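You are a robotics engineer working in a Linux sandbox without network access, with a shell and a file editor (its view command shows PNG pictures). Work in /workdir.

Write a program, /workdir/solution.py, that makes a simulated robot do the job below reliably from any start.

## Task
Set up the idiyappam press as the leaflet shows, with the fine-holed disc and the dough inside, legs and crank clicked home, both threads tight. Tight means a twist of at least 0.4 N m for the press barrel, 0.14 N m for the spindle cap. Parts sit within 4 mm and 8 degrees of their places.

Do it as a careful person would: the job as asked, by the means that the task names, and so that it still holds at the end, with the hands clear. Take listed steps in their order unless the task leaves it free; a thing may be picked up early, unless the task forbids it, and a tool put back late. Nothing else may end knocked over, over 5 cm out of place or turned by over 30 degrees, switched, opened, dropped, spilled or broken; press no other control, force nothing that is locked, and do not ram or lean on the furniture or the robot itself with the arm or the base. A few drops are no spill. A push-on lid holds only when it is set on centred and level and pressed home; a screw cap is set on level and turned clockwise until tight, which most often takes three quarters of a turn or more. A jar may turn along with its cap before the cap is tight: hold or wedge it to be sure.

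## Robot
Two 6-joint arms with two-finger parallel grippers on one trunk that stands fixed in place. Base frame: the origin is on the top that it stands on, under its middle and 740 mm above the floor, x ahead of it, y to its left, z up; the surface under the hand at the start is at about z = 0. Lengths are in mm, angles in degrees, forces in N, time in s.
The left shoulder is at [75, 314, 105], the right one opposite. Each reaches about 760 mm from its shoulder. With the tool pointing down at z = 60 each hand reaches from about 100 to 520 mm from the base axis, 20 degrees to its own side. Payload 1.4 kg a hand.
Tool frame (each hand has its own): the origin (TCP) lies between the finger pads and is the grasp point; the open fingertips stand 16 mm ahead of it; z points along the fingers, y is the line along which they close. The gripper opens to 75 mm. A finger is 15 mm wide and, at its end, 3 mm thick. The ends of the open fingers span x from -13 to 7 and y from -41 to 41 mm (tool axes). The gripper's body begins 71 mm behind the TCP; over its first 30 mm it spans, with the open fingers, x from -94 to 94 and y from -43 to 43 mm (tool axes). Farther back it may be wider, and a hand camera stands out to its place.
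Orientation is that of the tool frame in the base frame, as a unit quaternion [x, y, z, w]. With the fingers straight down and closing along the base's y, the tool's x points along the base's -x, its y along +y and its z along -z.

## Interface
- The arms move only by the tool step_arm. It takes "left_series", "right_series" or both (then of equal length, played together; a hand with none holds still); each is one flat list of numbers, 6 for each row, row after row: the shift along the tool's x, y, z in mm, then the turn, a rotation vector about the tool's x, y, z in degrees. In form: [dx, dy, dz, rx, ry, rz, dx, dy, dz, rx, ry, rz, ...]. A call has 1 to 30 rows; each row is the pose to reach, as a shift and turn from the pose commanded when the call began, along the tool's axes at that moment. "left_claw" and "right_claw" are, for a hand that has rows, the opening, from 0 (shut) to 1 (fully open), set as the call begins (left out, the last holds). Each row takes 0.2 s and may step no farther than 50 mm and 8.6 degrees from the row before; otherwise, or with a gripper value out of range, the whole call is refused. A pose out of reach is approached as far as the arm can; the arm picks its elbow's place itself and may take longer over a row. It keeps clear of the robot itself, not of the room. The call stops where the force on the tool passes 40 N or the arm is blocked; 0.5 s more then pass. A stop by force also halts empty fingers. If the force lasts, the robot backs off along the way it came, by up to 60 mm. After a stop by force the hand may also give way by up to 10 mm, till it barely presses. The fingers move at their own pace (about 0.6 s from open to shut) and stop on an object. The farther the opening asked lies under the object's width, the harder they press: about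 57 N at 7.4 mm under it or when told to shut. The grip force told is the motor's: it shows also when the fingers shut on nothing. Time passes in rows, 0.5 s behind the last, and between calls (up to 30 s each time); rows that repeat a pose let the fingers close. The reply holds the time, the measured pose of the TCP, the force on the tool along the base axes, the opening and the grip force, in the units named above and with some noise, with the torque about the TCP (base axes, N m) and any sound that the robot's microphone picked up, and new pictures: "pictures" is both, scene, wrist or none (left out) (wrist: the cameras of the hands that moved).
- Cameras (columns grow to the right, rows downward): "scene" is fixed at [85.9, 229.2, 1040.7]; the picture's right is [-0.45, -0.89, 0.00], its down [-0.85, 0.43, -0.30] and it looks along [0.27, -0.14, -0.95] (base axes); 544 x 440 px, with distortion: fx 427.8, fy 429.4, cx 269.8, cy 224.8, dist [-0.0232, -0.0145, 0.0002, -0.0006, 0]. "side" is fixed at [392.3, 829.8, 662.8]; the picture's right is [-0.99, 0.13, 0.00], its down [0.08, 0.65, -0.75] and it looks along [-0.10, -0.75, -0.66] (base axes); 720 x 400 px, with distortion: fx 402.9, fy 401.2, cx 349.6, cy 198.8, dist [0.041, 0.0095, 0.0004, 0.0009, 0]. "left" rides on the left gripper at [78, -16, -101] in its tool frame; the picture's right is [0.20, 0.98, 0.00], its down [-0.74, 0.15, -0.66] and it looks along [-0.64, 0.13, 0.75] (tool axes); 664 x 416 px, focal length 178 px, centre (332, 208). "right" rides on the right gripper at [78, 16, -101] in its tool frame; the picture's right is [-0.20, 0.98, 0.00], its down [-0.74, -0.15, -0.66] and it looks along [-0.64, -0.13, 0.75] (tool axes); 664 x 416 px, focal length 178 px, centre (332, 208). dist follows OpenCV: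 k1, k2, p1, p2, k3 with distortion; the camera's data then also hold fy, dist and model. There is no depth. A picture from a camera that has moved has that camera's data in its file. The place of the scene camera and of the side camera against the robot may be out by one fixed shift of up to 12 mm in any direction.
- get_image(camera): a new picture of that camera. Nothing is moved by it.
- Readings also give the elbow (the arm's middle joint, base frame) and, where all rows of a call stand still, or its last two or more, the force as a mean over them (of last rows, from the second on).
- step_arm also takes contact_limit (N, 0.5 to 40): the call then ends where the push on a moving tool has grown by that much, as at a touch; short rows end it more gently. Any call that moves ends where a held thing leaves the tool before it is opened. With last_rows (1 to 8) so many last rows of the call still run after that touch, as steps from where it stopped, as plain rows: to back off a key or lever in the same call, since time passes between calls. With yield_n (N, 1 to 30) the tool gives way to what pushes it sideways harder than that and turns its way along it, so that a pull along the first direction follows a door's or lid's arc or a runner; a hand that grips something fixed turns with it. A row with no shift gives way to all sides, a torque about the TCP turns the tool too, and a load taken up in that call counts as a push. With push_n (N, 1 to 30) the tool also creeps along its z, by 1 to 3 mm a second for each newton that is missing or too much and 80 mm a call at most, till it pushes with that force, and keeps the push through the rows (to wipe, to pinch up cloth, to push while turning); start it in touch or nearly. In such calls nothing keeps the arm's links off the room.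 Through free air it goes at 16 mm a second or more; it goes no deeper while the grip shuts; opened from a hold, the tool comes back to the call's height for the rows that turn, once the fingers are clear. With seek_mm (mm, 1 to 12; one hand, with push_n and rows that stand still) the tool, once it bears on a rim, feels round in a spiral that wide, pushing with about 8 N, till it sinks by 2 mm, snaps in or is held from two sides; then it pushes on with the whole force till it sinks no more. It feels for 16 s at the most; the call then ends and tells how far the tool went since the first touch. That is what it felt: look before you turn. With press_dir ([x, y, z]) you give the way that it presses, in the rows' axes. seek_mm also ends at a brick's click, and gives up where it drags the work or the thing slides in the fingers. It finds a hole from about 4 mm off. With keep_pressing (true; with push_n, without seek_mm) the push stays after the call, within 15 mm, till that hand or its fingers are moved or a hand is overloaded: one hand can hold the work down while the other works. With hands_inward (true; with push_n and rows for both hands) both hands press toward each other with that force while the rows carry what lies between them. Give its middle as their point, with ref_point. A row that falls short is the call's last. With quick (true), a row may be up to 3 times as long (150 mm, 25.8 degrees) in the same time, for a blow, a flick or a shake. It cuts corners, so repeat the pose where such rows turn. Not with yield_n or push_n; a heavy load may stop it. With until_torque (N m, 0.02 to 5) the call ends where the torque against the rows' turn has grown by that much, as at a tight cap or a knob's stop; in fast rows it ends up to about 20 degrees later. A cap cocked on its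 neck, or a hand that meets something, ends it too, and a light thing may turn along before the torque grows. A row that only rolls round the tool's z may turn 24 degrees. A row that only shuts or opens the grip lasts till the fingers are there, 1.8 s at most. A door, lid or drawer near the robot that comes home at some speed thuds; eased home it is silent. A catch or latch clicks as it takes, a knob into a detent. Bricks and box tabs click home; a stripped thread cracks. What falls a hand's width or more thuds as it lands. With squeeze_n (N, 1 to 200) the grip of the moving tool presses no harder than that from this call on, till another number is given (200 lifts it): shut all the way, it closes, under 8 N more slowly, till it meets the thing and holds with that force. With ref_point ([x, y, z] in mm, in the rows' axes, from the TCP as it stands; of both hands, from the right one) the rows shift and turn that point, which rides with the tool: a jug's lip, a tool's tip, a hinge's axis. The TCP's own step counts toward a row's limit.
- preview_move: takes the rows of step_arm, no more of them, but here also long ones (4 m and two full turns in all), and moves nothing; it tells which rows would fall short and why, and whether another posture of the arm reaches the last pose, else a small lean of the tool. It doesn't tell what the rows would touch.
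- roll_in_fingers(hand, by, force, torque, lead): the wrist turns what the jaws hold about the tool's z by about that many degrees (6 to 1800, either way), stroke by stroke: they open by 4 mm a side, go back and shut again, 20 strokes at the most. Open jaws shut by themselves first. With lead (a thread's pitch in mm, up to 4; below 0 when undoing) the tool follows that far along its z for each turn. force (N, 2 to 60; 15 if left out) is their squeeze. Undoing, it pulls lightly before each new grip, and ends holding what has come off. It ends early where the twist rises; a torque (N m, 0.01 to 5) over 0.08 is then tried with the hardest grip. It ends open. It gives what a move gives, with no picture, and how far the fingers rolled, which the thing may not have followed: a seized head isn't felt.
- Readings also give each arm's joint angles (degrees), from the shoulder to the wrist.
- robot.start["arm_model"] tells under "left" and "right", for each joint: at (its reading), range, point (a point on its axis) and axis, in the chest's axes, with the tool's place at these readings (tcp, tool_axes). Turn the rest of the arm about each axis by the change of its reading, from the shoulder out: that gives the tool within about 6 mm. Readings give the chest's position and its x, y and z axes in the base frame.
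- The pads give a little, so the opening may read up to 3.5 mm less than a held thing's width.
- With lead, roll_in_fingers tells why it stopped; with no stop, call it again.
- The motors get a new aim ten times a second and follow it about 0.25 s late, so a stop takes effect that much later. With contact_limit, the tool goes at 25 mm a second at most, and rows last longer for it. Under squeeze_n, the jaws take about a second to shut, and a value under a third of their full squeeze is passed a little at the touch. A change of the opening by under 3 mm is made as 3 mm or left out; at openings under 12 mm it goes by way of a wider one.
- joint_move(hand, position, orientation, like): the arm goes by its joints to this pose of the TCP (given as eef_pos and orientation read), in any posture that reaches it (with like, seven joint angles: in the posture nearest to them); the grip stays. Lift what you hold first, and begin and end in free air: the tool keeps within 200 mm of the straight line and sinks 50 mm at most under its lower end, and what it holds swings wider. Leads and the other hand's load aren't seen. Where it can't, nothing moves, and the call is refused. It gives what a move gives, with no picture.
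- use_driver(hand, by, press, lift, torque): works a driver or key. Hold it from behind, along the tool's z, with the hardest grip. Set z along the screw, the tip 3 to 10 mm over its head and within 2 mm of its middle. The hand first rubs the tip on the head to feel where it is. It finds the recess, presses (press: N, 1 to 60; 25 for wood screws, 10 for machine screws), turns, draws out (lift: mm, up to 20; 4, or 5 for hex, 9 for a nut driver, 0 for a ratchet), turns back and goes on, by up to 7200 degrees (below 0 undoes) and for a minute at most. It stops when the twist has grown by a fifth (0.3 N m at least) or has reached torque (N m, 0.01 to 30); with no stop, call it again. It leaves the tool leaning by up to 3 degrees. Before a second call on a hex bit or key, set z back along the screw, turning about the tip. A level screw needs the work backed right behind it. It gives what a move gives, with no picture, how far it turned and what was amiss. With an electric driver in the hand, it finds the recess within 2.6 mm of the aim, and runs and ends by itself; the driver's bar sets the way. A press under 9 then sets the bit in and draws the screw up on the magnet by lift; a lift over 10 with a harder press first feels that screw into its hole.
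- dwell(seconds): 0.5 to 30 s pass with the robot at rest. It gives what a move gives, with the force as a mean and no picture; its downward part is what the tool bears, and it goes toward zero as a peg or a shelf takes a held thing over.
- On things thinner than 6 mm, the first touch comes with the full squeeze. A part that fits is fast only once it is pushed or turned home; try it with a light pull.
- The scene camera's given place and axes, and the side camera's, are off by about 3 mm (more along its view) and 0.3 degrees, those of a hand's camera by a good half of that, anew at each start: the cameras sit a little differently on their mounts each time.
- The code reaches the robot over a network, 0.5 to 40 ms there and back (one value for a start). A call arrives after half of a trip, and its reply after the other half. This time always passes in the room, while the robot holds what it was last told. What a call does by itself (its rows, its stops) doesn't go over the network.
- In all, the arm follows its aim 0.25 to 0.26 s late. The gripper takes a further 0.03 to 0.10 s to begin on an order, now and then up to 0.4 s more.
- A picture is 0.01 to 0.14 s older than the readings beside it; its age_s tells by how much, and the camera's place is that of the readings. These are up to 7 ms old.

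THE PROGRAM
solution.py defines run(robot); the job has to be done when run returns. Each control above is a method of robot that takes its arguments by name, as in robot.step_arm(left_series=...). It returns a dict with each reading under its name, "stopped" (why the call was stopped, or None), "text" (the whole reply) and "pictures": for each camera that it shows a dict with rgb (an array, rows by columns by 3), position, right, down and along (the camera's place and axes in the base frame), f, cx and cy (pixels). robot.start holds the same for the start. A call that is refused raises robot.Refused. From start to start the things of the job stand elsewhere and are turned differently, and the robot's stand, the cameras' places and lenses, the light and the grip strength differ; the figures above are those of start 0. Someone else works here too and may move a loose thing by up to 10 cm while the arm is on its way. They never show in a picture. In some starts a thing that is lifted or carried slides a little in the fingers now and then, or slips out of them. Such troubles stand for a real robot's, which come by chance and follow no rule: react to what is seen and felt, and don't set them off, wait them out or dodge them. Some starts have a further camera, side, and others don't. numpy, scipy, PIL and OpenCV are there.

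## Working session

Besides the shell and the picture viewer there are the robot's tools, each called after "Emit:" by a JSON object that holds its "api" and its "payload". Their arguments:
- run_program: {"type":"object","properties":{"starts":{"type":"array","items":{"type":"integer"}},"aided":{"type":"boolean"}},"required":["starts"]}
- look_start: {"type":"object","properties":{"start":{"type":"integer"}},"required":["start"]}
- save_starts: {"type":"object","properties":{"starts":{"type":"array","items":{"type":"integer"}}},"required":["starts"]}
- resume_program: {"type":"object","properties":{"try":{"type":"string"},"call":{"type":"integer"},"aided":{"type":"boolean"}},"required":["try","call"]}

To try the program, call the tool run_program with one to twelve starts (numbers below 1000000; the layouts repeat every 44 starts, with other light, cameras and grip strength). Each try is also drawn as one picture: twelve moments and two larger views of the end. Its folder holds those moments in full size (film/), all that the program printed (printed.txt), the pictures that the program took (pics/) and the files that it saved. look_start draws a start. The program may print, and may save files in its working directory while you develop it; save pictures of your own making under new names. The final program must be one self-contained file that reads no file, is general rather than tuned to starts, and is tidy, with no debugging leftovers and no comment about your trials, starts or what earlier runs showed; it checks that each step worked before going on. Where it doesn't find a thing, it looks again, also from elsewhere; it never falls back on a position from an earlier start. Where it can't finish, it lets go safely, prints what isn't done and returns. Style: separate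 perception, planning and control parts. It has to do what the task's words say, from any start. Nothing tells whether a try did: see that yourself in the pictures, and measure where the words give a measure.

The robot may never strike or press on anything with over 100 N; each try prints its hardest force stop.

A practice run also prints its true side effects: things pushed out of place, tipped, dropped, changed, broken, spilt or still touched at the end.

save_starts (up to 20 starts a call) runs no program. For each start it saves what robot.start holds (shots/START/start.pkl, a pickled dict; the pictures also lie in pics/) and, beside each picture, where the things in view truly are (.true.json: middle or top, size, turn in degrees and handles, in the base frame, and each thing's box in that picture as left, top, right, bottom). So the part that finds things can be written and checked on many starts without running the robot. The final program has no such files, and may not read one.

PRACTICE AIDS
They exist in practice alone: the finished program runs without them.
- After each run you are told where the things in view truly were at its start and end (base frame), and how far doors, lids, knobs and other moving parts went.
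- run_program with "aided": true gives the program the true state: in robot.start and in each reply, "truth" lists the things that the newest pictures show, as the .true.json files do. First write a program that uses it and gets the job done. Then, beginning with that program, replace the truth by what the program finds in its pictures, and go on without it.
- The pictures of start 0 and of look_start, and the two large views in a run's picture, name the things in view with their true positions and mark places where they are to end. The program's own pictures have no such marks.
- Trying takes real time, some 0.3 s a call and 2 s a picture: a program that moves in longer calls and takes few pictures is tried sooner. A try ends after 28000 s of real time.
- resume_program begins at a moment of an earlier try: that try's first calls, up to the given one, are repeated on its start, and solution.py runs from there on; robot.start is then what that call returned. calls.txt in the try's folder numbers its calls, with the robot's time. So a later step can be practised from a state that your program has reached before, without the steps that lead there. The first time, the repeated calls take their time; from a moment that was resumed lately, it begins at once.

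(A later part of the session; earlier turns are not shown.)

View /workdir/tmp/a.png

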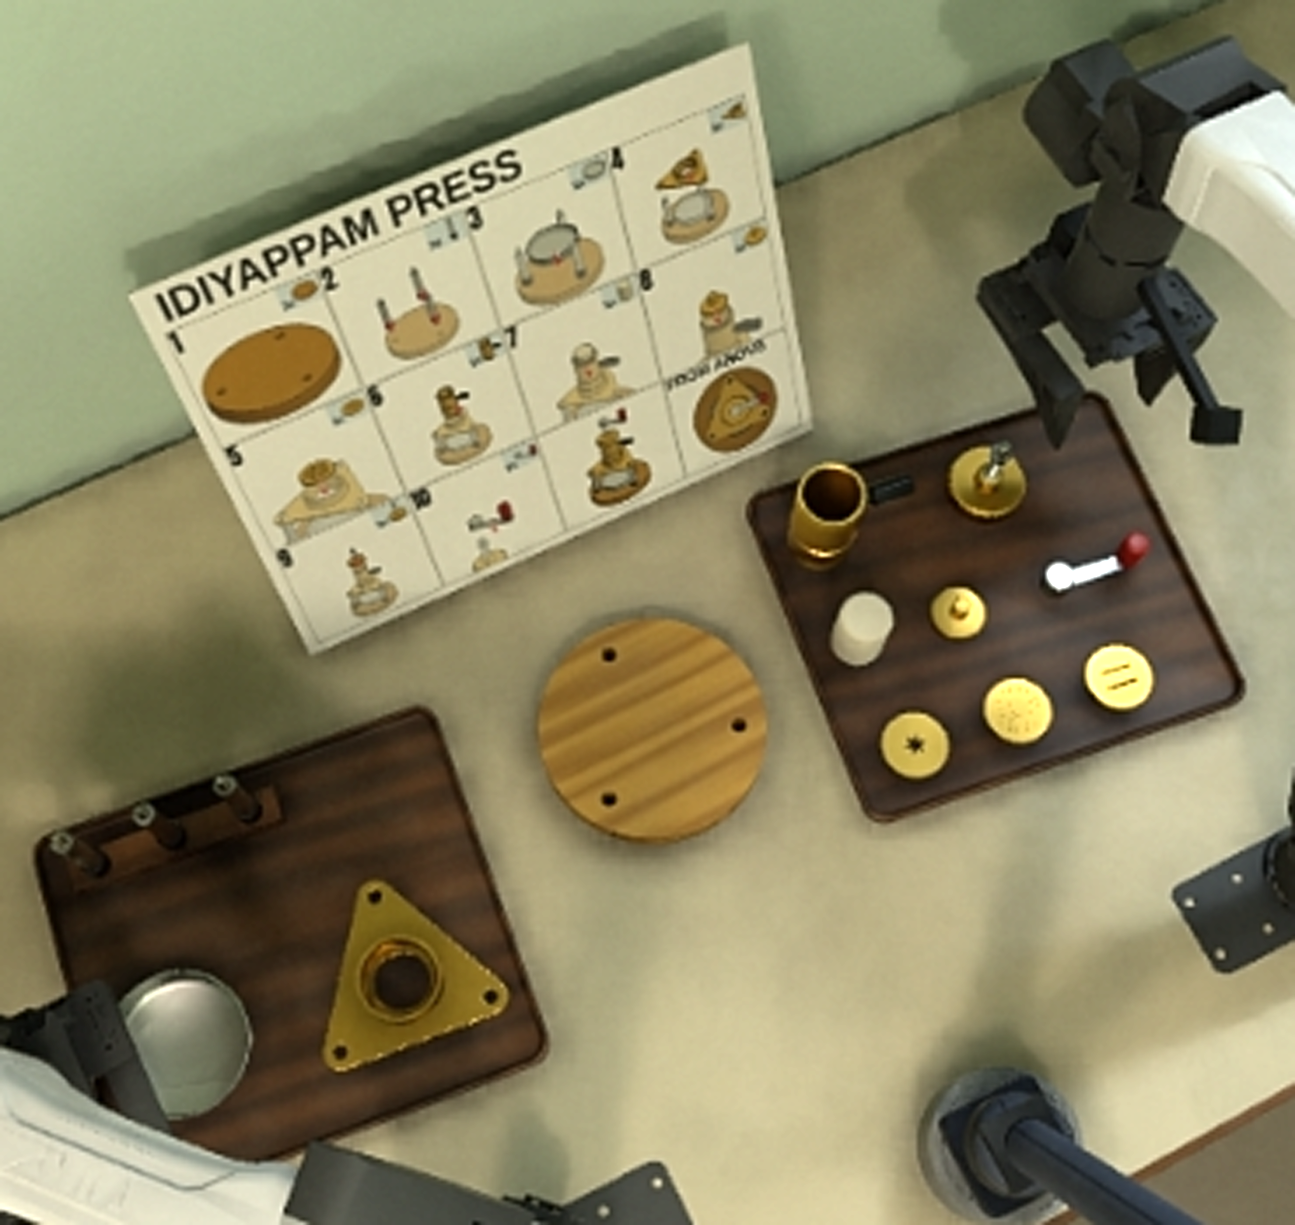

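View /workdir/tmp/b.png

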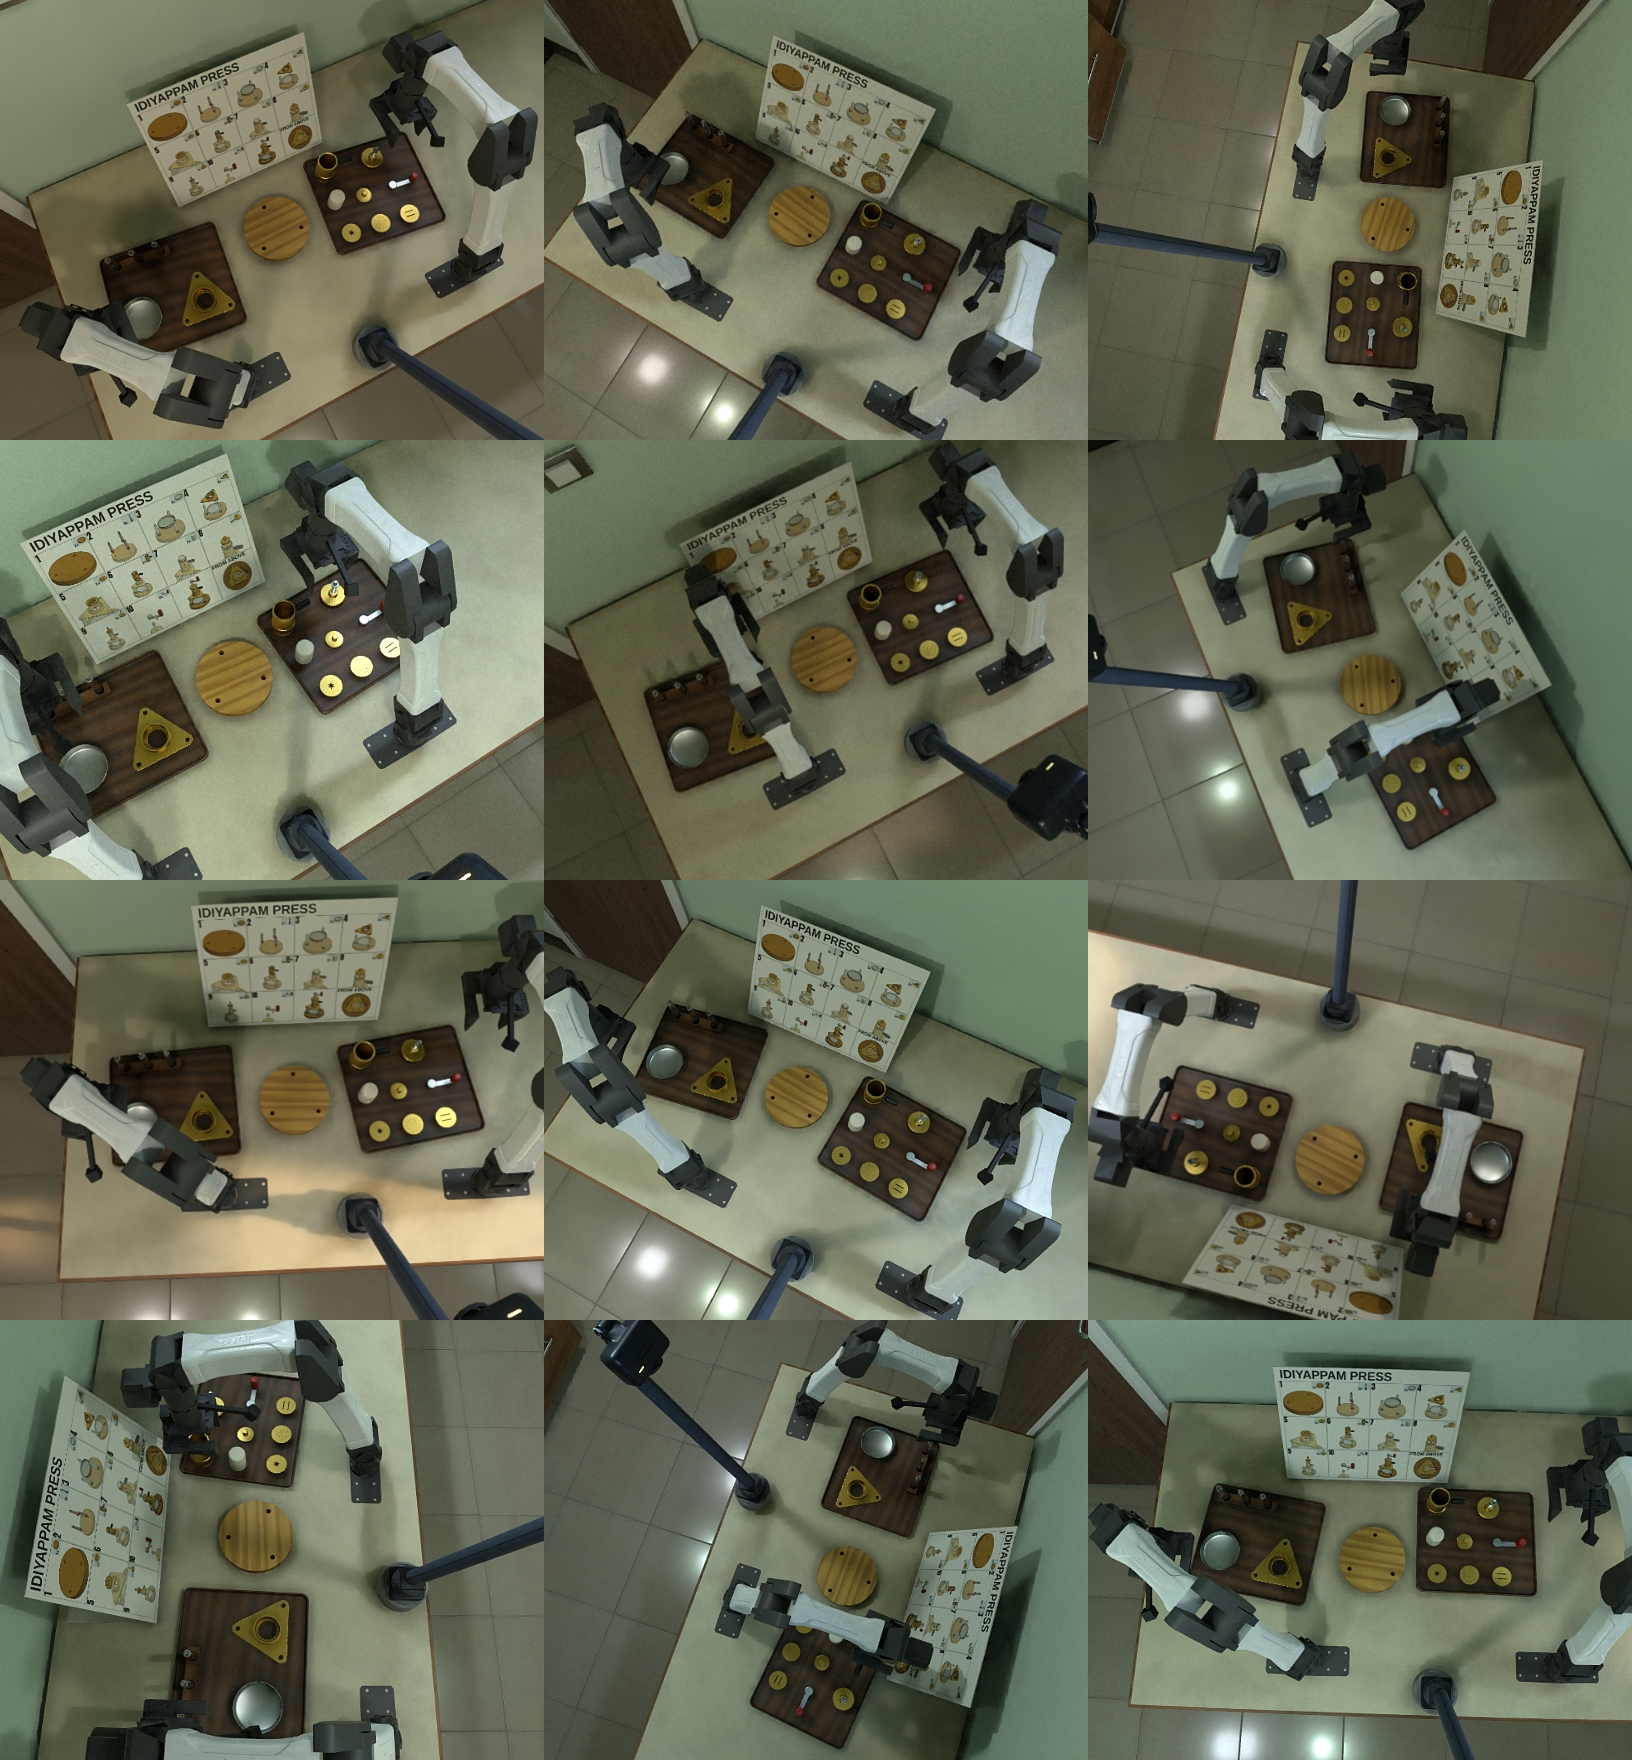

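```bash
cd /workdir; cat > tools/truth.py <<'E'
import json,glob,pickle,numpy as np
def things(s):
    out=[]
    for f in sorted(glob.glob(f'/workdir/shots/{s}/pics/*.true.json')):
        for t in json.load(open(f))['things']:
            if not any(o['name']==t['name'] and o['centre']==t['centre'] for o in out): out.append(t)
    return out
E
python3 - <<'E'
import sys; sys.path.insert(0,'tools')
from truth import *
from collections import defaultdict
D=defaultdict(list)
for s in range(20):
    for t in things(s): D[t['name']].append((s,t))
for n,l in D.items():
    print(n, set(tuple(t['size']) for s,t in l), set(tuple(t['foot_top_z']) for s,t in l), set(k for s,t in l for k in t))
    print('   ',' '.join(f"{s}:({t['centre'][0]:.0f},{t['centre'][1]:.0f},{t['yaw']:.0f})" for s,t in l))
for s in range(20):
    d=pickle.load(open(f'shots/{s}/start.pkl','rb'))
    p=d['pictures']
    print(s,list(p),p['scene']['position'],p['scene']['f'],p['left']['f'],p['left']['rgb'].shape,d['left_eef_pos'],d['right_eef_pos'],d['chest position'], d['arm_model']['left']['point'][0], d['arm_model']['right']['point'][0])
E
```

```text
round press board {(164.0, 164.0, 20.0)} {(0.0, 20.0)} {'size', 'name', 'foot_top_z', 'centre', 'box', 'tilt', 'yaw'}
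    0:(360,74,-86) 1:(365,161,-95) 2:(331,168,-96) 3:(344,-40,-92) 4:(297,121,-89) 5:(328,-125,-107) 6:(271,129,-90) 7:(357,170,-90) 8:(364,67,-100) 9:(311,-114,-85) 10:(323,-145,-90) 11:(308,152,-95) 12:(319,-146,-90) 13:(309,-125,-88) 14:(332,94,-102) 15:(305,164,-84) 16:(311,-115,-97) 17:(337,162,-84) 18:(354,161,-76) 19:(354,89,-88)
noodle dish {(96.0, 96.0, 19.0)} {(4.0, 23.0)} {'size', 'name', 'foot_top_z', 'centre', 'box', 'tilt', 'yaw'}
    0:(302,459,-96) 1:(311,539,-92) 2:(295,528,-85) 3:(324,313,-92) 4:(257,516,-96) 5:(280,266,-101) 6:(230,497,-86) 7:(287,530,-81) 8:(278,442,-91) 9:(301,244,-93) 10:(294,252,-92) 11:(317,532,-99) 12:(319,211,-92) 13:(314,216,-90) 14:(321,458,-90) 15:(280,542,-78) 16:(285,264,-97) 17:(292,509,-85) 18:(300,550,-100) 19:(268,453,-98)
three-cornered bracket {(131.0, 117.0, 21.0)} {(4.0, 25.0)} {'size', 'name', 'foot_top_z', 'centre', 'box', 'tilt', 'yaw'}
    0:(291,306,-96) 1:(311,386,-92) 2:(315,376,-85) 3:(325,160,-92) 4:(245,364,-96) 5:(257,115,-101) 6:(245,345,-86) 7:(317,380,-81) 8:(281,289,-91) 9:(300,91,-93) 10:(293,99,-92) 11:(297,381,-99) 12:(319,58,-92) 13:(320,63,-90) 14:(326,305,-90) 15:(318,394,-78) 16:(272,112,-97) 17:(310,357,-85) 18:(279,399,-100) 19:(253,300,-98)
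fine-holed disc {(47.0, 47.0, 4.0)} {(14.0, 18.0)} {'size', 'name', 'foot_top_z', 'centre', 'tilt', 'yaw'}
    0:(254,-168,-98) 1:(268,-91,-90) 2:(244,-91,-84) 3:(228,-287,-87) 4:(197,-124,-93) 5:(268,-385,-87) 6:(200,-143,-81) 7:(263,-79,-94) 8:(274,-188,-91) 9:(257,-369,-98) 10:(244,-385,-97) 11:(276,-89,-91) 12:(240,-385,-93) 13:(235,-384,-89) 14:(230,-181,-96) 15:(249,-81,-97) 16:(259,-377,-94) 17:(245,-99,-89) 18:(268,-96,-91) 19:(251,-175,-102)
rice dough roll {(38.0, 38.0, 54.0)} {(4.0, 58.0)} {'size', 'name', 'foot_top_z', 'centre', 'box', 'tilt', 'yaw'}
    0:(355,-92,-98) 1:(359,-3,-90) 2:(325,6,-84) 3:(313,-195,-87) 4:(292,-41,-93) 5:(352,-292,-87) 6:(275,-41,-81) 7:(359,2,-94) 8:(366,-102,-91) 9:(358,-294,-98) 10:(344,-310,-97) 11:(367,-2,-91) 12:(334,-301,-93) 13:(323,-294,-89) 14:(329,-103,-96) 15:(350,-5,-97) 16:(354,-294,-94) 17:(334,-11,-89) 18:(358,-9,-91) 19:(357,-107,-102)
brass piston {(40.0, 40.0, 24.0)} {(4.0, 28.0)} {'size', 'name', 'foot_top_z', 'centre', 'tilt', 'yaw'}
    0:(339,-169,-98) 1:(353,-81,-90) 2:(328,-73,-84) 3:(312,-273,-87) 4:(283,-119,-93) 5:(352,-371,-87) 6:(282,-119,-81) 7:(349,-75,-94) 8:(359,-180,-91) 9:(343,-370,-98) 10:(329,-386,-97) 11:(361,-80,-91) 12:(325,-379,-93) 13:(320,-372,-89) 14:(316,-180,-96) 15:(335,-81,-97) 16:(345,-372,-94) 17:(330,-89,-89) 18:(353,-87,-91) 19:(336,-182,-102)
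press leg {(19.0, 19.0, 94.0)} {(7.0, 101.0)} {'size', 'name', 'foot_top_z', 'centre', 'box', 'tilt', 'yaw'}
    0:(441,464,-96) 0:(435,410,-96) 0:(430,355,-96) 1:(449,554,-92) 1:(448,499,-92) 1:(446,444,-92) 2:(430,561,-85) 2:(435,506,-85) 2:(441,451,-85) 3:(462,329,-92) 3:(460,274,-92) 3:(459,219,-92) 4:(396,521,-96) 4:(390,466,-96) 4:(384,411,-96) 5:(419,260,-101) 5:(409,206,-101) 5:(399,152,-101) 6:(366,526,-86) 6:(370,471,-86) 6:(373,416,-86) 7:(420,572,-81) 7:(429,518,-81) 7:(438,463,-81) 8:(417,459,-91) 8:(416,404,-91) 8:(415,349,-91) 9:(440,258,-93) 9:(437,203,-93) 9:(435,149,-93) 10:(432,267,-92) 10:(430,212,-92) 10:(428,157,-92) 11:(456,530,-99) 11:(447,475,-99) 11:(438,421,-99) 12:(457,226,-92) 12:(456,171,-92) 12:(454,116,-92) 13:(452,236,-90) 13:(452,181,-90) 13:(452,126,-90) 14:(459,478,-90) 14:(459,423,-90) 14:(459,368,-90) 15:(410,592,-78) 15:(422,538,-78) 15:(434,484,-78) 16:(424,267,-97) 16:(417,213,-97) 16:(411,158,-97) 17:(428,540,-85) 17:(433,485,-85) 17:(437,431,-85) 18:(440,546,-100) 18:(430,492,-100) 18:(420,437,-100) 19:(407,454,-98) 19:(400,399,-98) 19:(392,345,-98)
press barrel {(90.0, 47.0, 80.0)} {(4.0, 84.0)} {'size', 'name', 'foot_top_z', 'centre', 'box', 'tilt', 'yaw'}
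    0:(436,-128,-98) 1:(443,-28,-90) 2:(412,-10,-84) 3:(399,-215,-87) 4:(376,-70,-93) 5:(439,-312,-87) 6:(363,-52,-81) 7:(442,-28,-94) 8:(450,-128,-91) 9:(439,-329,-98) 10:(425,-344,-97) 11:(452,-27,-91) 12:(418,-330,-93) 13:(408,-316,-89) 14:(411,-136,-96) 15:(431,-40,-97) 16:(438,-324,-94) 17:(420,-34,-89) 18:(443,-34,-91) 19:(435,-148,-102)
spindle cap {(58.0, 58.0, 70.0)} {(4.0, 74.0)} {'size', 'name', 'foot_top_z', 'centre', 'tilt', 'yaw'}
    0:(420,-241,-98) 1:(442,-142,-90) 2:(423,-123,-84) 3:(405,-328,-87) 4:(369,-184,-93) 5:(445,-425,-87) 6:(381,-164,-81) 7:(434,-142,-94) 8:(448,-241,-91) 9:(423,-442,-98) 10:(411,-457,-97) 11:(450,-141,-91) 12:(412,-443,-93) 13:(411,-430,-89) 14:(399,-249,-96) 15:(417,-152,-97) 16:(431,-437,-94) 17:(421,-148,-89) 18:(442,-148,-91) 19:(412,-259,-102)
press crank {(76.0, 22.0, 38.0)} {(4.0, 42.0)} {'size', 'name', 'foot_top_z', 'centre', 'tilt', 'yaw'}
    0:(325,-275,-98) 1:(352,-188,-90) 2:(338,-179,-84) 3:(318,-380,-87) 4:(276,-226,-93) 5:(358,-478,-87) 6:(299,-225,-81) 7:(341,-182,-94) 8:(357,-287,-91) 9:(328,-477,-98) 10:(316,-493,-97) 11:(359,-187,-91) 12:(320,-486,-93) 13:(322,-479,-89) 14:(305,-287,-96) 15:(321,-188,-97) 16:(338,-479,-94) 17:(331,-196,-89) 18:(352,-194,-91) 19:(314,-287,-102)
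dark tray {(300.0, 270.0, 14.0), (300.0, 270.0, 20.0)} {(0.0, 20.0), (0.0, 14.0)} {'size', 'name', 'foot_top_z', 'centre', 'box', 'tilt', 'yaw'}
    0:(340,-199,-98) 0:(333,370,-96) 1:(348,453,-92) 1:(358,-111,-90) 2:(335,-102,-84) 2:(343,447,-85) 3:(361,227,-92) 3:(319,-303,-87) 4:(287,427,-96) 4:(286,-149,-93) 5:(359,-400,-87) 5:(304,175,-101) 6:(275,415,-86) 6:(292,-148,-81) 7:(351,-106,-94) 7:(340,452,-81) 8:(317,356,-91) 8:(363,-210,-91) 9:(343,-401,-98) 9:(337,158,-93) 10:(330,165,-92) 10:(331,-417,-97) 11:(365,-110,-91) 11:(342,442,-99) 12:(328,-409,-93) 12:(356,124,-92) 13:(325,-402,-89) 13:(354,131,-90) 14:(318,-210,-96) 14:(361,373,-90) 15:(337,468,-78) 15:(336,-112,-97) 16:(348,-402,-94) 16:(314,175,-97) 17:(335,-118,-89) 17:(339,428,-85) 18:(357,-117,-91) 18:(325,460,-100) 19:(296,363,-98) 19:(335,-213,-102)
slotted disc {(47.0, 47.0, 4.0)} {(14.0, 18.0)} {'size', 'name', 'foot_top_z', 'centre', 'tilt', 'yaw'}
    0:(243,-247,-98) 1:(267,-171,-90) 2:(252,-171,-84) 3:(232,-367,-87) 4:(193,-204,-93) 5:(272,-465,-87) 6:(212,-222,-81) 7:(257,-159,-94) 8:(272,-268,-91) 9:(246,-448,-98) 11:(274,-169,-91) 13:(237,-464,-89) 14:(222,-261,-96) 15:(239,-160,-97) 16:(254,-456,-94) 17:(246,-179,-89) 18:(267,-176,-91) 19:(235,-253,-102)
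star-holed disc {(47.0, 47.0, 4.0)} {(14.0, 18.0)} {'size', 'name', 'foot_top_z', 'centre', 'tilt', 'yaw'}
    0:(264,-88,-98) 1:(268,-11,-90) 2:(236,-11,-84) 3:(224,-207,-87) 5:(263,-306,-87) 6:(187,-64,-81) 7:(269,1,-94) 8:(275,-108,-91) 9:(268,-289,-98) 10:(254,-306,-97) 11:(277,-9,-91) 12:(244,-305,-93) 13:(233,-304,-89) 14:(238,-102,-96) 16:(264,-297,-94) 17:(245,-19,-89) 18:(268,-16,-91) 19:(267,-97,-102)
press leaflet {(420.0, 193.0, 265.0)} {(0.0, 265.0)} {'size', 'name', 'foot_top_z', 'centre', 'box', 'tilt', 'yaw'}
    4:(567,98,-90) 10:(603,-166,-91) 12:(616,-152,-91) 15:(615,170,-90)
0 ['scene', 'right', 'left', 'side'] [  85.9  229.2 1040.7] 427.8 177.5 (416, 664, 3) [233.9, 502.9, 114.2] [397.4, -295.7, 119.1] [0.0, 0.0, 104.8] [60.0, 300.0, -40.9] [60.0, -300.0, -40.9]
1 ['scene', 'right', 'left', 'side'] [  78.5  -37.2 1057. ] 411.5 177.5 (416, 664, 3) [185.8, 530.2, 116.0] [395.8, -295.1, 120.6] [0.0, -0.2, 105.0] [60.0, 300.0, -40.9] [60.0, -300.0, -40.9]
2 ['scene', 'right', 'left', 'side'] [ 254.9   16.5 1099.7] 360.7 177.5 (416, 664, 3) [210.7, 620.5, 110.4] [399.3, -294.5, 119.6] [0.1, 0.0, 105.0] [60.0, 300.0, -40.9] [60.0, -300.0, -40.9]
3 ['scene', 'right', 'left', 'side'] [  -4.5   80.1 1020.2] 507.1 177.5 (416, 664, 3) [395.5, 295.2, 113.9] [395.4, -295.8, 120.9] [-0.0, -0.1, 105.0] [60.0, 300.0, -40.9] [60.0, -300.0, -40.9]
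4 ['scene', 'right', 'left', 'side'] [  52.4  270.9 1433.8] 579.6 177.5 (416, 664, 3) [397.5, 294.9, 105.5] [397.1, -295.4, 119.1] [0.1, 0.1, 105.1] [60.0, 300.0, -40.9] [60.0, -300.0, -40.9]
5 ['scene', 'right', 'left', 'side'] [ 186.5 -373.  1395.5] 518.9 177.5 (416, 664, 3) [397.2, 295.1, 106.7] [396.5, -295.7, 119.2] [0.1, -0.1, 105.2] [60.0, 300.0, -40.9] [60.0, -300.0, -40.9]
6 ['scene', 'right', 'left', 'side'] [6.0000e-01 1.8660e+02 1.0632e+03] 461.2 177.5 (416, 664, 3) [186.7, 531.9, 115.8] [394.2, -295.0, 123.1] [-0.0, -0.0, 104.8] [60.0, 300.0, -40.9] [60.0, -300.0, -40.9]
7 ['scene', 'right', 'left', 'side'] [  63.5  -17.7 1065.2] 423.8 177.5 (416, 664, 3) [215.5, 619.5, 108.8] [396.9, -295.2, 119.2] [-0.1, 0.0, 104.9] [60.0, 300.0, -40.9] [60.0, -300.0, -40.9]
8 ['scene', 'right', 'left', 'side'] [ 446.7  150.4 1402.6] 579.6 177.5 (416, 664, 3) [398.0, 295.1, 108.9] [398.4, -297.6, 127.2] [-0.0, -0.0, 105.1] [60.0, 300.0, -40.9] [60.0, -300.0, -40.9]
9 ['scene', 'right', 'left', 'side'] [275.9 222.9 995.3] 468.1 177.5 (416, 664, 3) [392.2, 295.6, 114.5] [397.1, -295.2, 119.5] [-0.2, 0.1, 104.9] [60.0, 300.0, -40.9] [60.0, -300.0, -40.9]
10 ['scene', 'right', 'left', 'side'] [ 311.6 -378.7 1392. ] 508.2 177.5 (416, 664, 3) [396.5, 294.9, 112.4] [397.2, -295.4, 118.7] [-0.0, 0.0, 105.0] [60.0, 300.0, -40.9] [60.0, -300.0, -40.9]
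11 ['scene', 'right', 'left', 'side'] [  93.9  180.9 1080.3] 437.6 177.5 (416, 664, 3) [225.9, 614.5, 110.3] [398.4, -295.2, 119.6] [0.0, -0.1, 105.0] [60.0, 300.0, -40.9] [60.0, -300.0, -40.9]
12 ['scene', 'right', 'left', 'side'] [ 230.2 -455.6 1366.4] 517.1 177.5 (416, 664, 3) [395.8, 295.4, 113.0] [397.3, -295.2, 119.1] [0.1, -0.0, 105.0] [60.0, 300.0, -40.9] [60.0, -300.0, -40.9]
13 ['scene', 'right', 'left', 'side'] [ 376.7  114.5 1023.3] 379.1 177.5 (416, 664, 3) [398.8, 295.0, 119.9] [397.2, -295.0, 119.0] [-0.1, 0.0, 104.9] [60.0, 300.0, -40.9] [60.0, -300.0, -40.9]
14 ['scene', 'right', 'left', 'side'] [  21.6  364.2 1012.6] 412.0 177.5 (416, 664, 3) [229.4, 507.8, 120.7] [394.1, -295.0, 121.4] [-0.1, 0.0, 105.1] [60.0, 300.0, -40.9] [60.0, -300.0, -40.9]
15 ['scene', 'right', 'left', 'side'] [ 255.4   40.2 1102.8] 341.9 177.5 (416, 664, 3) [398.1, 295.3, 103.7] [397.3, -295.5, 119.0] [0.1, -0.2, 105.1] [60.0, 300.0, -40.9] [60.0, -300.0, -40.9]
16 ['scene', 'right', 'left', 'side'] [  96.5  107.1 1032.3] 503.8 177.5 (416, 664, 3) [397.0, 295.0, 113.0] [396.6, -295.5, 118.8] [-0.0, 0.0, 105.3] [60.0, 300.0, -40.9] [60.0, -300.0, -40.9]
17 ['scene', 'right', 'left', 'side'] [  10.9  -59.2 1044. ] 421.9 177.5 (416, 664, 3) [221.1, 617.1, 108.9] [398.2, -295.2, 118.7] [0.2, 0.1, 104.7] [60.0, 300.0, -40.9] [60.0, -300.0, -40.9]
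18 ['scene', 'right', 'left', 'side'] [  68.6  216.7 1081.4] 444.4 177.5 (416, 664, 3) [225.9, 613.8, 110.0] [395.4, -295.4, 120.2] [0.0, -0.2, 105.0] [60.0, 300.0, -40.9] [60.0, -300.0, -40.9]
19 ['scene', 'right', 'left', 'side'] [  72.3 -183.8 1009.2] 381.1 177.5 (416, 664, 3) [396.1, 295.9, 113.0] [397.3, -296.0, 119.1] [-0.0, 0.0, 105.0] [60.0, 300.0, -40.9] [60.0, -300.0, -40.9]
```

```bash
cd /workdir; mkdir -p dev; cat > dev/base0.py <<'E'
import numpy as np, pickle, os, cv2
from scipy.spatial.transform import Rotation as Rot

DOWN = np.array([[-1.,0,0],[0,1,0],[0,0,-1]])
def rz(a): return Rot.from_euler('z',a,degrees=True).as_matrix()
def ry(a): return Rot.from_euler('y',a,degrees=True).as_matrix()
def rx(a): return Rot.from_euler('x',a,degrees=True).as_matrix()
def rv(R): return Rot.from_matrix(R).as_rotvec(degrees=True)
def mat(v): return Rot.from_rotvec(v,degrees=True).as_matrix()
LOG=[]
class Bot:
    def __init__(s,robot):
        s.r=robot; s.last=robot.start; s.n=0
    def pose(s,h):
        return np.array(s.last[h+'_eef_pos'],float), Rot.from_quat(s.last[h+'_orientation']).as_matrix()
    def keep(s,rep,tag=''):
        s.last={**s.last,**rep}
        LOG.append((tag,{k:v for k,v in rep.items()}))
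        return rep
    def jm(s,h,p,R):
        return s.keep(s.r.joint_move(hand=h,position=[float(x) for x in p],orientation=[float(x) for x in Rot.from_matrix(R).as_quat()]),'jm')
    def move(s,h,p,R=None,step=30,rstep=6,hold=0,**kw):
        p0,R0=s.pose(h)
        if R is None: R=R0
        d=R0.T@(np.array(p,float)-p0); w=rv(R0.T@R)
        n=int(max(1,np.ceil(np.linalg.norm(d)/step),np.ceil(np.linalg.norm(w)/rstep)))
        n=min(n,30-hold)
        rows=[np.r_[d,w]*(i+1)/n for i in range(n)]+[np.r_[d,w]]*hold
        kw[h+'_series']=[float(x) for x in np.ravel(rows)]
        return s.keep(s.r.step_arm(**kw),'move')
    def look(s,cam,tag=''):
        return s.keep(s.r.get_image(camera=cam),'look '+tag)
    def save(s):
        pickle.dump(LOG,open('log.pkl','wb'))
E
cat > dev/e1.py <<'E'
def run(robot):
    print(os.getcwd(), os.listdir('.'), os.path.exists('/workdir/dev'), os.cpu_count())
    print([a for a in dir(robot) if not a.startswith('_')])
    b=Bot(robot)
    def go(h,p,R,tag):
        r=b.move(h,p,R); 
        if b.n==0: print(r['text']); print(r.keys())
        r=b.move(h,p,R)
        pp,RR=b.pose(h)
        r2=b.look(h,tag)
        if b.n==0: print(r2['text']); print(r2.keys())
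        b.n+=1
        print(b.n,tag,np.round(pp-p,1),np.round(rv(RR@R.T),1),r['stopped'],r[h+'_joint angles'],r['clock'])
    h='right'
    go(h,[380,-250,230],DOWN,'up')
    go(h,[520,-50,270],ry(-45)@DOWN,'leaf')
    go(h,[520,50,270],ry(-45)@DOWN,'leaf')
    go(h,[520,150,270],ry(-45)@DOWN,'leaf')
    go(h,[490,150,200],ry(-45)@DOWN,'leaf')
    go(h,[490,50,200],ry(-45)@DOWN,'leaf')
    go(h,[490,-50,200],ry(-45)@DOWN,'leaf')
    go(h,[470,-50,140],ry(-45)@DOWN,'leaf')
    go(h,[470,50,120],ry(-45)@DOWN,'leaf')
    go(h,[470,150,120],ry(-45)@DOWN,'leaf')
    go(h,[400,74,80],DOWN,'board')
    go(h,[400,74,150],DOWN,'board')
    go(h,[436,-108,120],DOWN,'barrel')
    go(h,[440,-241,110],DOWN,'cap')
    go(h,[360,-241,70],DOWN,'crank')
    go(h,[290,-168,50],DOWN,'disc')
    go(h,[300,-300,200],DOWN,'away')
    h='left'
    go(h,[260,480,200],DOWN,'up')
    go(h,[320,306,70],DOWN,'bracket')
    go(h,[330,459,70],DOWN,'dish')
    go(h,[380,410,70],DOWN,'legs')
    go(h,[380,410,140],DOWN,'legs')
    go(h,[440,410,130],DOWN,'legs')
    b.save()
E
cat dev/base0.py dev/e1.py > solution.py
```

```text
(no output)
```

Emit:
{"api": "run_program", "payload": {"starts": [0], "aided": true}}

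```text
start 0: the program ran to its end; ended at 47 s after 69 calls; force stops 0; side effects: none; picture: runs/003_start0/film.png
truly, at the start (base frame, mm): round press board middle [360.0, 74.0, 10.0], turned -86.0 degrees; noodle dish middle [302.0, 459.0, 14.0], turned -96.0 degrees; three-cornered bracket middle [291.0, 306.0, 15.0], turned -96.0 degrees; fine-holed disc middle [254.0, -168.0, 16.0], turned -98.0 degrees; rice dough roll middle [355.0, -92.0, 31.0], turned -98.0 degrees; brass piston middle [339.0, -169.0, 16.0], turned -98.0 degrees; press leg middle [441.0, 464.0, 54.0], turned -96.0 degrees; press leg middle [435.0, 410.0, 54.0], turned -96.0 degrees; press leg middle [430.0, 355.0, 54.0], turned -96.0 degrees; press barrel middle [436.0, -128.0, 44.0], turned -98.0 degrees; spindle cap middle [420.0, -241.0, 39.0], turned -98.0 degrees; press crank middle [325.0, -275.0, 23.0], turned -98.0 degrees; dark tray middle [340.0, -199.0, 7.0], turned -98.0 degrees; slotted disc middle [243.0, -247.0, 16.0], turned -98.0 degrees; dark tray middle [333.0, 370.0, 10.0], turned -96.0 degrees; star-holed disc middle [264.0, -88.0, 16.0], turned -98.0 degrees
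truly, at the end (base frame, mm): round press board middle [360.0, 74.0, 10.0], turned -86.0 degrees; noodle dish middle [302.0, 459.0, 14.0], turned -96.0 degrees; three-cornered bracket middle [291.0, 306.0, 15.0], turned -96.0 degrees; fine-holed disc middle [254.0, -168.0, 16.0], turned -98.0 degrees; rice dough roll middle [355.0, -92.0, 31.0], turned -98.0 degrees; brass piston middle [339.0, -169.0, 16.0], turned -98.0 degrees; press leg middle [441.0, 464.0, 54.0], turned -96.0 degrees; press leg middle [435.0, 410.0, 54.0], turned -96.0 degrees; press leg middle [430.0, 355.0, 54.0], turned -96.0 degrees; press barrel middle [436.0, -128.0, 44.0], turned -98.0 degrees; spindle cap middle [420.0, -241.0, 39.0], turned -98.0 degrees; press crank middle [325.0, -275.0, 23.0], turned -98.0 degrees; dark tray middle [333.0, 370.0, 10.0], turned -96.0 degrees; slotted disc middle [243.0, -247.0, 16.0], turned -98.0 degrees; dark tray middle [340.0, -199.0, 7.0], turned -98.0 degrees; star-holed disc middle [264.0, -88.0, 16.0], turned -98.0 degrees
ue', 'right_finger_gap', 'right_grasp_force', 'right_joint angles', 'right_elbow', 'right hand out of reach, approached as far as the arm can', "right joints allow a turn about the tool's z of", 'chest position', 'chest axes', 'truth', 'pictures'])
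taken
dict_keys(['stopped', 'text', 'taken', 'truth', 'pictures'])
1 up [ 12.3 -31.7 -84.2] [0.3 1.6 0.2] None [2.6, 25.7, 0.0, 68.4, 87.4, 89.6, 2.4] 1.7
2 leaf [-22.9 -38.3 -17.9] [0.1 6.9 0. ] None [29.8, 44.9, 0.0, 13.6, 87.3, 107.8, 24.3] 4.8
3 leaf [ -25.5 -133.3  -21.6] [-0.4  7.3 -0. ] None [30.6, 45.3, 0.0, 13.6, 87.6, 108.4, 24.9] 6.4
4 leaf [ -26.6 -227.8  -20.9] [-0.3  6.8  0.1] None [31.4, 44.7, 0.0, 14.9, 86.5, 109.0, 25.4] 7.9
5 leaf [  -2.3 -203.2   50.7] [0.4 4.8 0.4] None [34.7, 43.8, 0.0, 17.3, 83.8, 111.0, 27.8] 9.3
6 leaf [ -1.2 -34.7  15.6] [ 0.4  1.1 -0.2] None [42.3, 49.8, 0.0, 17.3, 77.4, 117.6, 33.8] 11.2
7 leaf [-0.3  0.5 -5.4] [-0.3  0.3 -0.1] None [36.1, 25.9, 0.0, 64.3, 51.5, 114.7, 27.4] 13.1
8 leaf [-0.9  0.5  0.6] [0.1 0.3 0.1] None [37.7, 20.1, 0.0, 84.8, 36.9, 115.3, 28.7] 14.9
9 leaf [-0.2  0.6 -0.5] [-0.3 -0.2  0. ] None [47.4, 38.4, 0.0, 61.5, 45.9, 121.6, 37.4] 17.1
10 leaf [  0.6 -39.3   0. ] [ 0.3 -0.2 -0. ] None [51.7, 60.9, 0.0, 20.1, 66.9, 123.8, 41.9] 19.3
11 board [65.7 32.3 33.5] [ -0.8 -43.3   0.4] None [51.6, 61.5, 0.0, 19.4, 69.2, 122.9, 42.2] 20.8
12 board [ 61.9  31.7 -32.2] [ -0.1 -42.2   0.2] None [51.5, 62.5, 0.0, 15.9, 72.1, 121.8, 42.7] 22.3
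13 barrel [  6.6  32.7 -11.6] [ 0.1 -6.7 -0.2] None [28.8, 47.4, 0.0, 40.5, 86.1, 93.0, 29.0] 25.0
14 cap [-3.  -2.9  0.5] [0.  1.  0.1] None [7.6, 37.0, 0.0, 59.0, 85.0, 89.8, 7.4] 27.5
15 crank [-1.6  0.8 -0.5] [ 0.  -0.2 -0.3] None [9.9, 17.4, 0.0, 97.0, 65.4, 90.0, 10.2] 29.4
16 disc [-0.6  0.3 -0.1] [0.1 0.  0.1] None [25.8, 9.4, 0.0, 111.7, 58.8, 89.9, 25.7] 31.4
17 away [ -2.8  15.5 -20.8] [-0.1 -0.5  0.2] None [3.3, 2.7, 0.0, 89.3, 87.5, 90.1, 3.1] 34.1
18 up [ -7.5   5.6 -22.7] [ 0.3  0.  -0.1] None [-38.0, 7.1, 0.0, 85.1, 87.5, 90.3, -38.0] 36.2
19 bracket [0.2 0.  0. ] [0.  0.1 0.2] None [-1.2, 8.4, 0.0, 108.2, 63.5, 90.0, -1.0] 39.1
20 dish [-0.1 -0.1  0.7] [0.3 0.1 0.1] None [-26.7, 18.3, 0.0, 95.7, 65.9, 90.4, -26.6] 41.6
21 legs [0.8 0.7 0.6] [-0.2  0.1 -0.1] None [-17.0, 25.0, 0.0, 86.4, 68.8, 89.8, -17.1] 43.5
22 legs [ 1.3 -1.  -1.1] [-0.1  0.2  0. ] None [-16.7, 25.2, 0.0, 70.5, 84.5, 89.9, -16.7] 45.4
23 legs [-16.2  -0.9   5.4] [ 0.1 -1.  -0.2] None [-15.0, 35.1, 0.0, 56.0, 87.9, 89.9, -15.3] 47.0
```

```bash
cd /workdir; ls runs/003_start0 runs/003_start0/pics | head -80; head -c 3000 runs/003_start0/printed.txt; head -20 runs/003_start0/calls.txt
```

```text
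runs/003_start0:
calls.txt
film
film.png
log.pkl
pics
printed.txt
solution.py

runs/003_start0/pics:
000_left.json
000_left.png
000_right.json
000_right.png
000_scene.json
000_scene.png
000_side.json
000_side.png
003_right.json
003_right.png
006_right.json
006_right.png
010_right.json
010_right.png
013_right.json
013_right.png
016_right.json
016_right.png
020_right.json
020_right.png
023_right.json
023_right.png
026_right.json
026_right.png
030_right.json
030_right.png
033_right.json
033_right.png
036_right.json
036_right.png
040_right.json
040_right.png
043_right.json
043_right.png
047_right.json
047_right.png
050_right.json
050_right.png
053_right.json
053_right.png
057_right.json
057_right.png
060_left.json
060_left.png
064_left.json
064_left.png
067_left.json
067_left.png
070_left.json
070_left.png
074_left.json
074_left.png
077_left.json
077_left.png
/workdir/runs/003_start0 ['.link', 'solution.py', 'printed.txt', 'pics'] True 2
['Refused', 'start']
clock: 1.0
left_eef_pos: [233.9, 502.8, 114.2]
left_orientation: [-0.004, 1.0, 0.004, 0.0]
left_contact_force: [-0.2, 0.9, 1.0]
left_torque: [-0.01, 0.0, -0.02]
left_finger_gap: 74.9
left_grasp_force: 0.0
left_joint angles: [-42.8, 5.3, 0.0, 101.5, 72.8, 90.4, -42.4]
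left_elbow: [92.8, 329.9, 367.8]
right_eef_pos: [392.0, -283.9, 142.7]
right_orientation: [-0.001, 1.0, 0.003, -0.019]
right_contact_force: [-0.1, -1.3, -1.6]
right_torque: [0.01, -0.07, 0.04]
right_finger_gap: 74.9
right_grasp_force: 0.1
right_joint angles: [2.3, 26.1, 0.0, 68.8, 87.3, 89.6, 2.2]
right_elbow: [196.1, -293.8, 341.9]
right hand out of reach, approached as far as the arm can: row 2 (row 2: joint 4 at its end (1 is at the shoulder); short by 13.0 mm and 0.0 degrees)
right joints allow a turn about the tool's z of: [120.0, -120.0]
chest position: [0.0, 0.0, 104.8]
chest axes: [[1.0, 0.0, 0.0], [0.0, 1.0, 0.0], [0.0, 0.0, 1.0]]
dict_keys(['stopped', 'text', 'clock', 'left_eef_pos', 'left_orientation', 'left_contact_force', 'left_torque', 'left_finger_gap', 'left_grasp_force', 'left_joint angles', 'left_elbow', 'right_eef_pos', 'right_orientation', 'right_contact_force', 'right_torque', 'right_finger_gap', 'right_grasp_force', 'right_joint angles', 'right_elbow', 'right hand out of reach, approached as far as the arm can', "right joints allow a turn about the tool's z of", 'chest position', 'chest axes', 'truth', 'pictures'])
taken
dict_keys(['stopped', 'text', 'taken', 'truth', 'pictures'])
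1 up [ 12.3 -31.7 -84.2] [0.3 1.6 0.2] None [2.6, 25.7, 0.0, 68.4, 87.4, 89.6, 2.4] 1.7
2 leaf [-22.9 -38.3 -17.9] [0.1 6.9 0. ] None [29.8, 44.9, 0.0, 13.6, 87.3, 107.8, 24.3] 4.8
3 leaf [ -25.5 -133.3  -21.6] [-0.4  7.3 -0. ] None [30.6, 45.3, 0.0, 13.6, 87.6, 108.4, 24.9] 6.4
4 leaf [ -26.6 -227.8  -20.9] [-0.3  6.8  0.1] None [31.4, 44.7, 0.0, 14.9, 86.5, 109.0, 25.4] 7.9
5 leaf [  -2.3 -203.2   50.7] [0.4 4.8 0.4] None [34.7, 43.8, 0.0, 17.3, 83.8, 111.0, 27.8] 9.3
6 leaf [ -1.2 -34.7  15.6] [ 0.4  1.1 -0.2] None [42.3, 49.8, 0.0, 17.3, 77.4, 117.6, 33.8] 11.2
7 leaf [-0.3  0.5 -5.4] [-0.3  0.3 -0.1] None [36.1, 25.9, 0.0, 64.3, 51.5, 114.7, 27.4] 13.1
8 leaf [-0.9  0.5  0.6] [0.1 0.3 0.1] None [37.7, 20.1, 0.0, 84.8, 36.9, 115.3, 28.7] 14.9
9 leaf [-0.2  0.6 -0.5] [-0.3 -0.2  0. ] None [47.4, 38.4, 0.0, 61.5, 45.9, 121.6, 37.4] 17.1
10 leaf [  0.6 -39.3   0. ] [ 0.3 -0.2 -0. ] None [51.7, 60.9, 0.0, 20.1, 66.9, 123.8, 41.9] 19.3
11 board [65.7 32.3 33.5] [ -0.8 -43.3   0.4] None [51.6, 61.5, 0.0, 19.4, 69.2, 122.9, 42.2] 20.8
12 board [ 61.9  31.7 -32.2] [ -0.1 -42.2   0.2] None [51.5, 62.5, 0.0, 15.9, 72.1, 121.8, 42.7] 22.3
13 barrel [  6.6  32.7 -11.6] [ 0.1 -6.7 -0.2] None [28.8, 47.4, 0.0, 40.5, 86.1, 93.0, 29.0] 25.0
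14 cap [-3.  -2.9  0.5] [0.  1.  0.1] None [7.6, 37.0, 0.0, 59.0, 85.0, 89.8, 7.4] 27.5
15 crank [-1.6  0.8 -0.5] [ 0.  -0.2 -0.3] None [9.9, 17.4, 0.0, 97.0, 61 1.0 s step_arm
2 1.7 s step_arm
3 1.7 s get_image
4 4.1 s step_arm
5 4.8 s step_arm
6 4.8 s get_image
7 5.7 s step_arm
8 6.4 s step_arm
9 6.4 s get_image
10 7.1 s step_arm
11 7.9 s step_arm
12 7.9 s get_image
13 8.6 s step_arm
14 9.3 s step_arm
15 9.4 s get_image
16 10.5 s step_arm
17 11.2 s step_arm
18 11.3 s get_image
19 12.4 s step_arm
20 13.1 s step_arm
```

View /workdir/runs/003_start0/film.png

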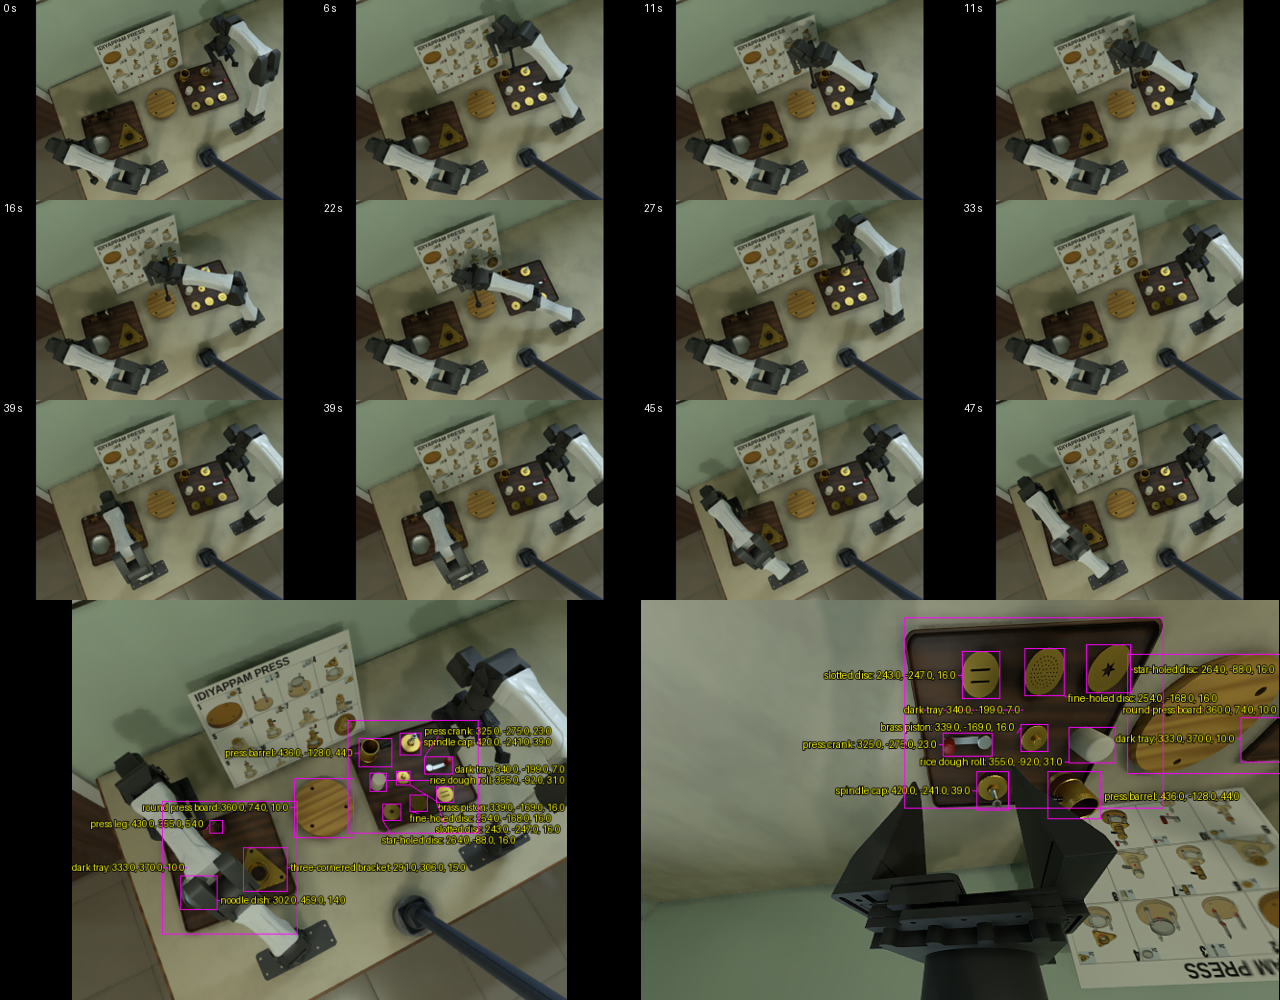

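```bash
cd /workdir; python3 - <<'E'
import cv2,numpy as np
fs=['006','020','023','026','030','033']
ims=[cv2.convertScaleAbs(cv2.rotate(cv2.imread(f'runs/003_start0/pics/{f}_right.png'),cv2.ROTATE_180),alpha=1.5) for f in fs]
cv2.imwrite('tmp/a.png',np.vstack([np.hstack(ims[r*2:r*2+2]) for r in range(3)]))
E
```

```text
(no output)
```

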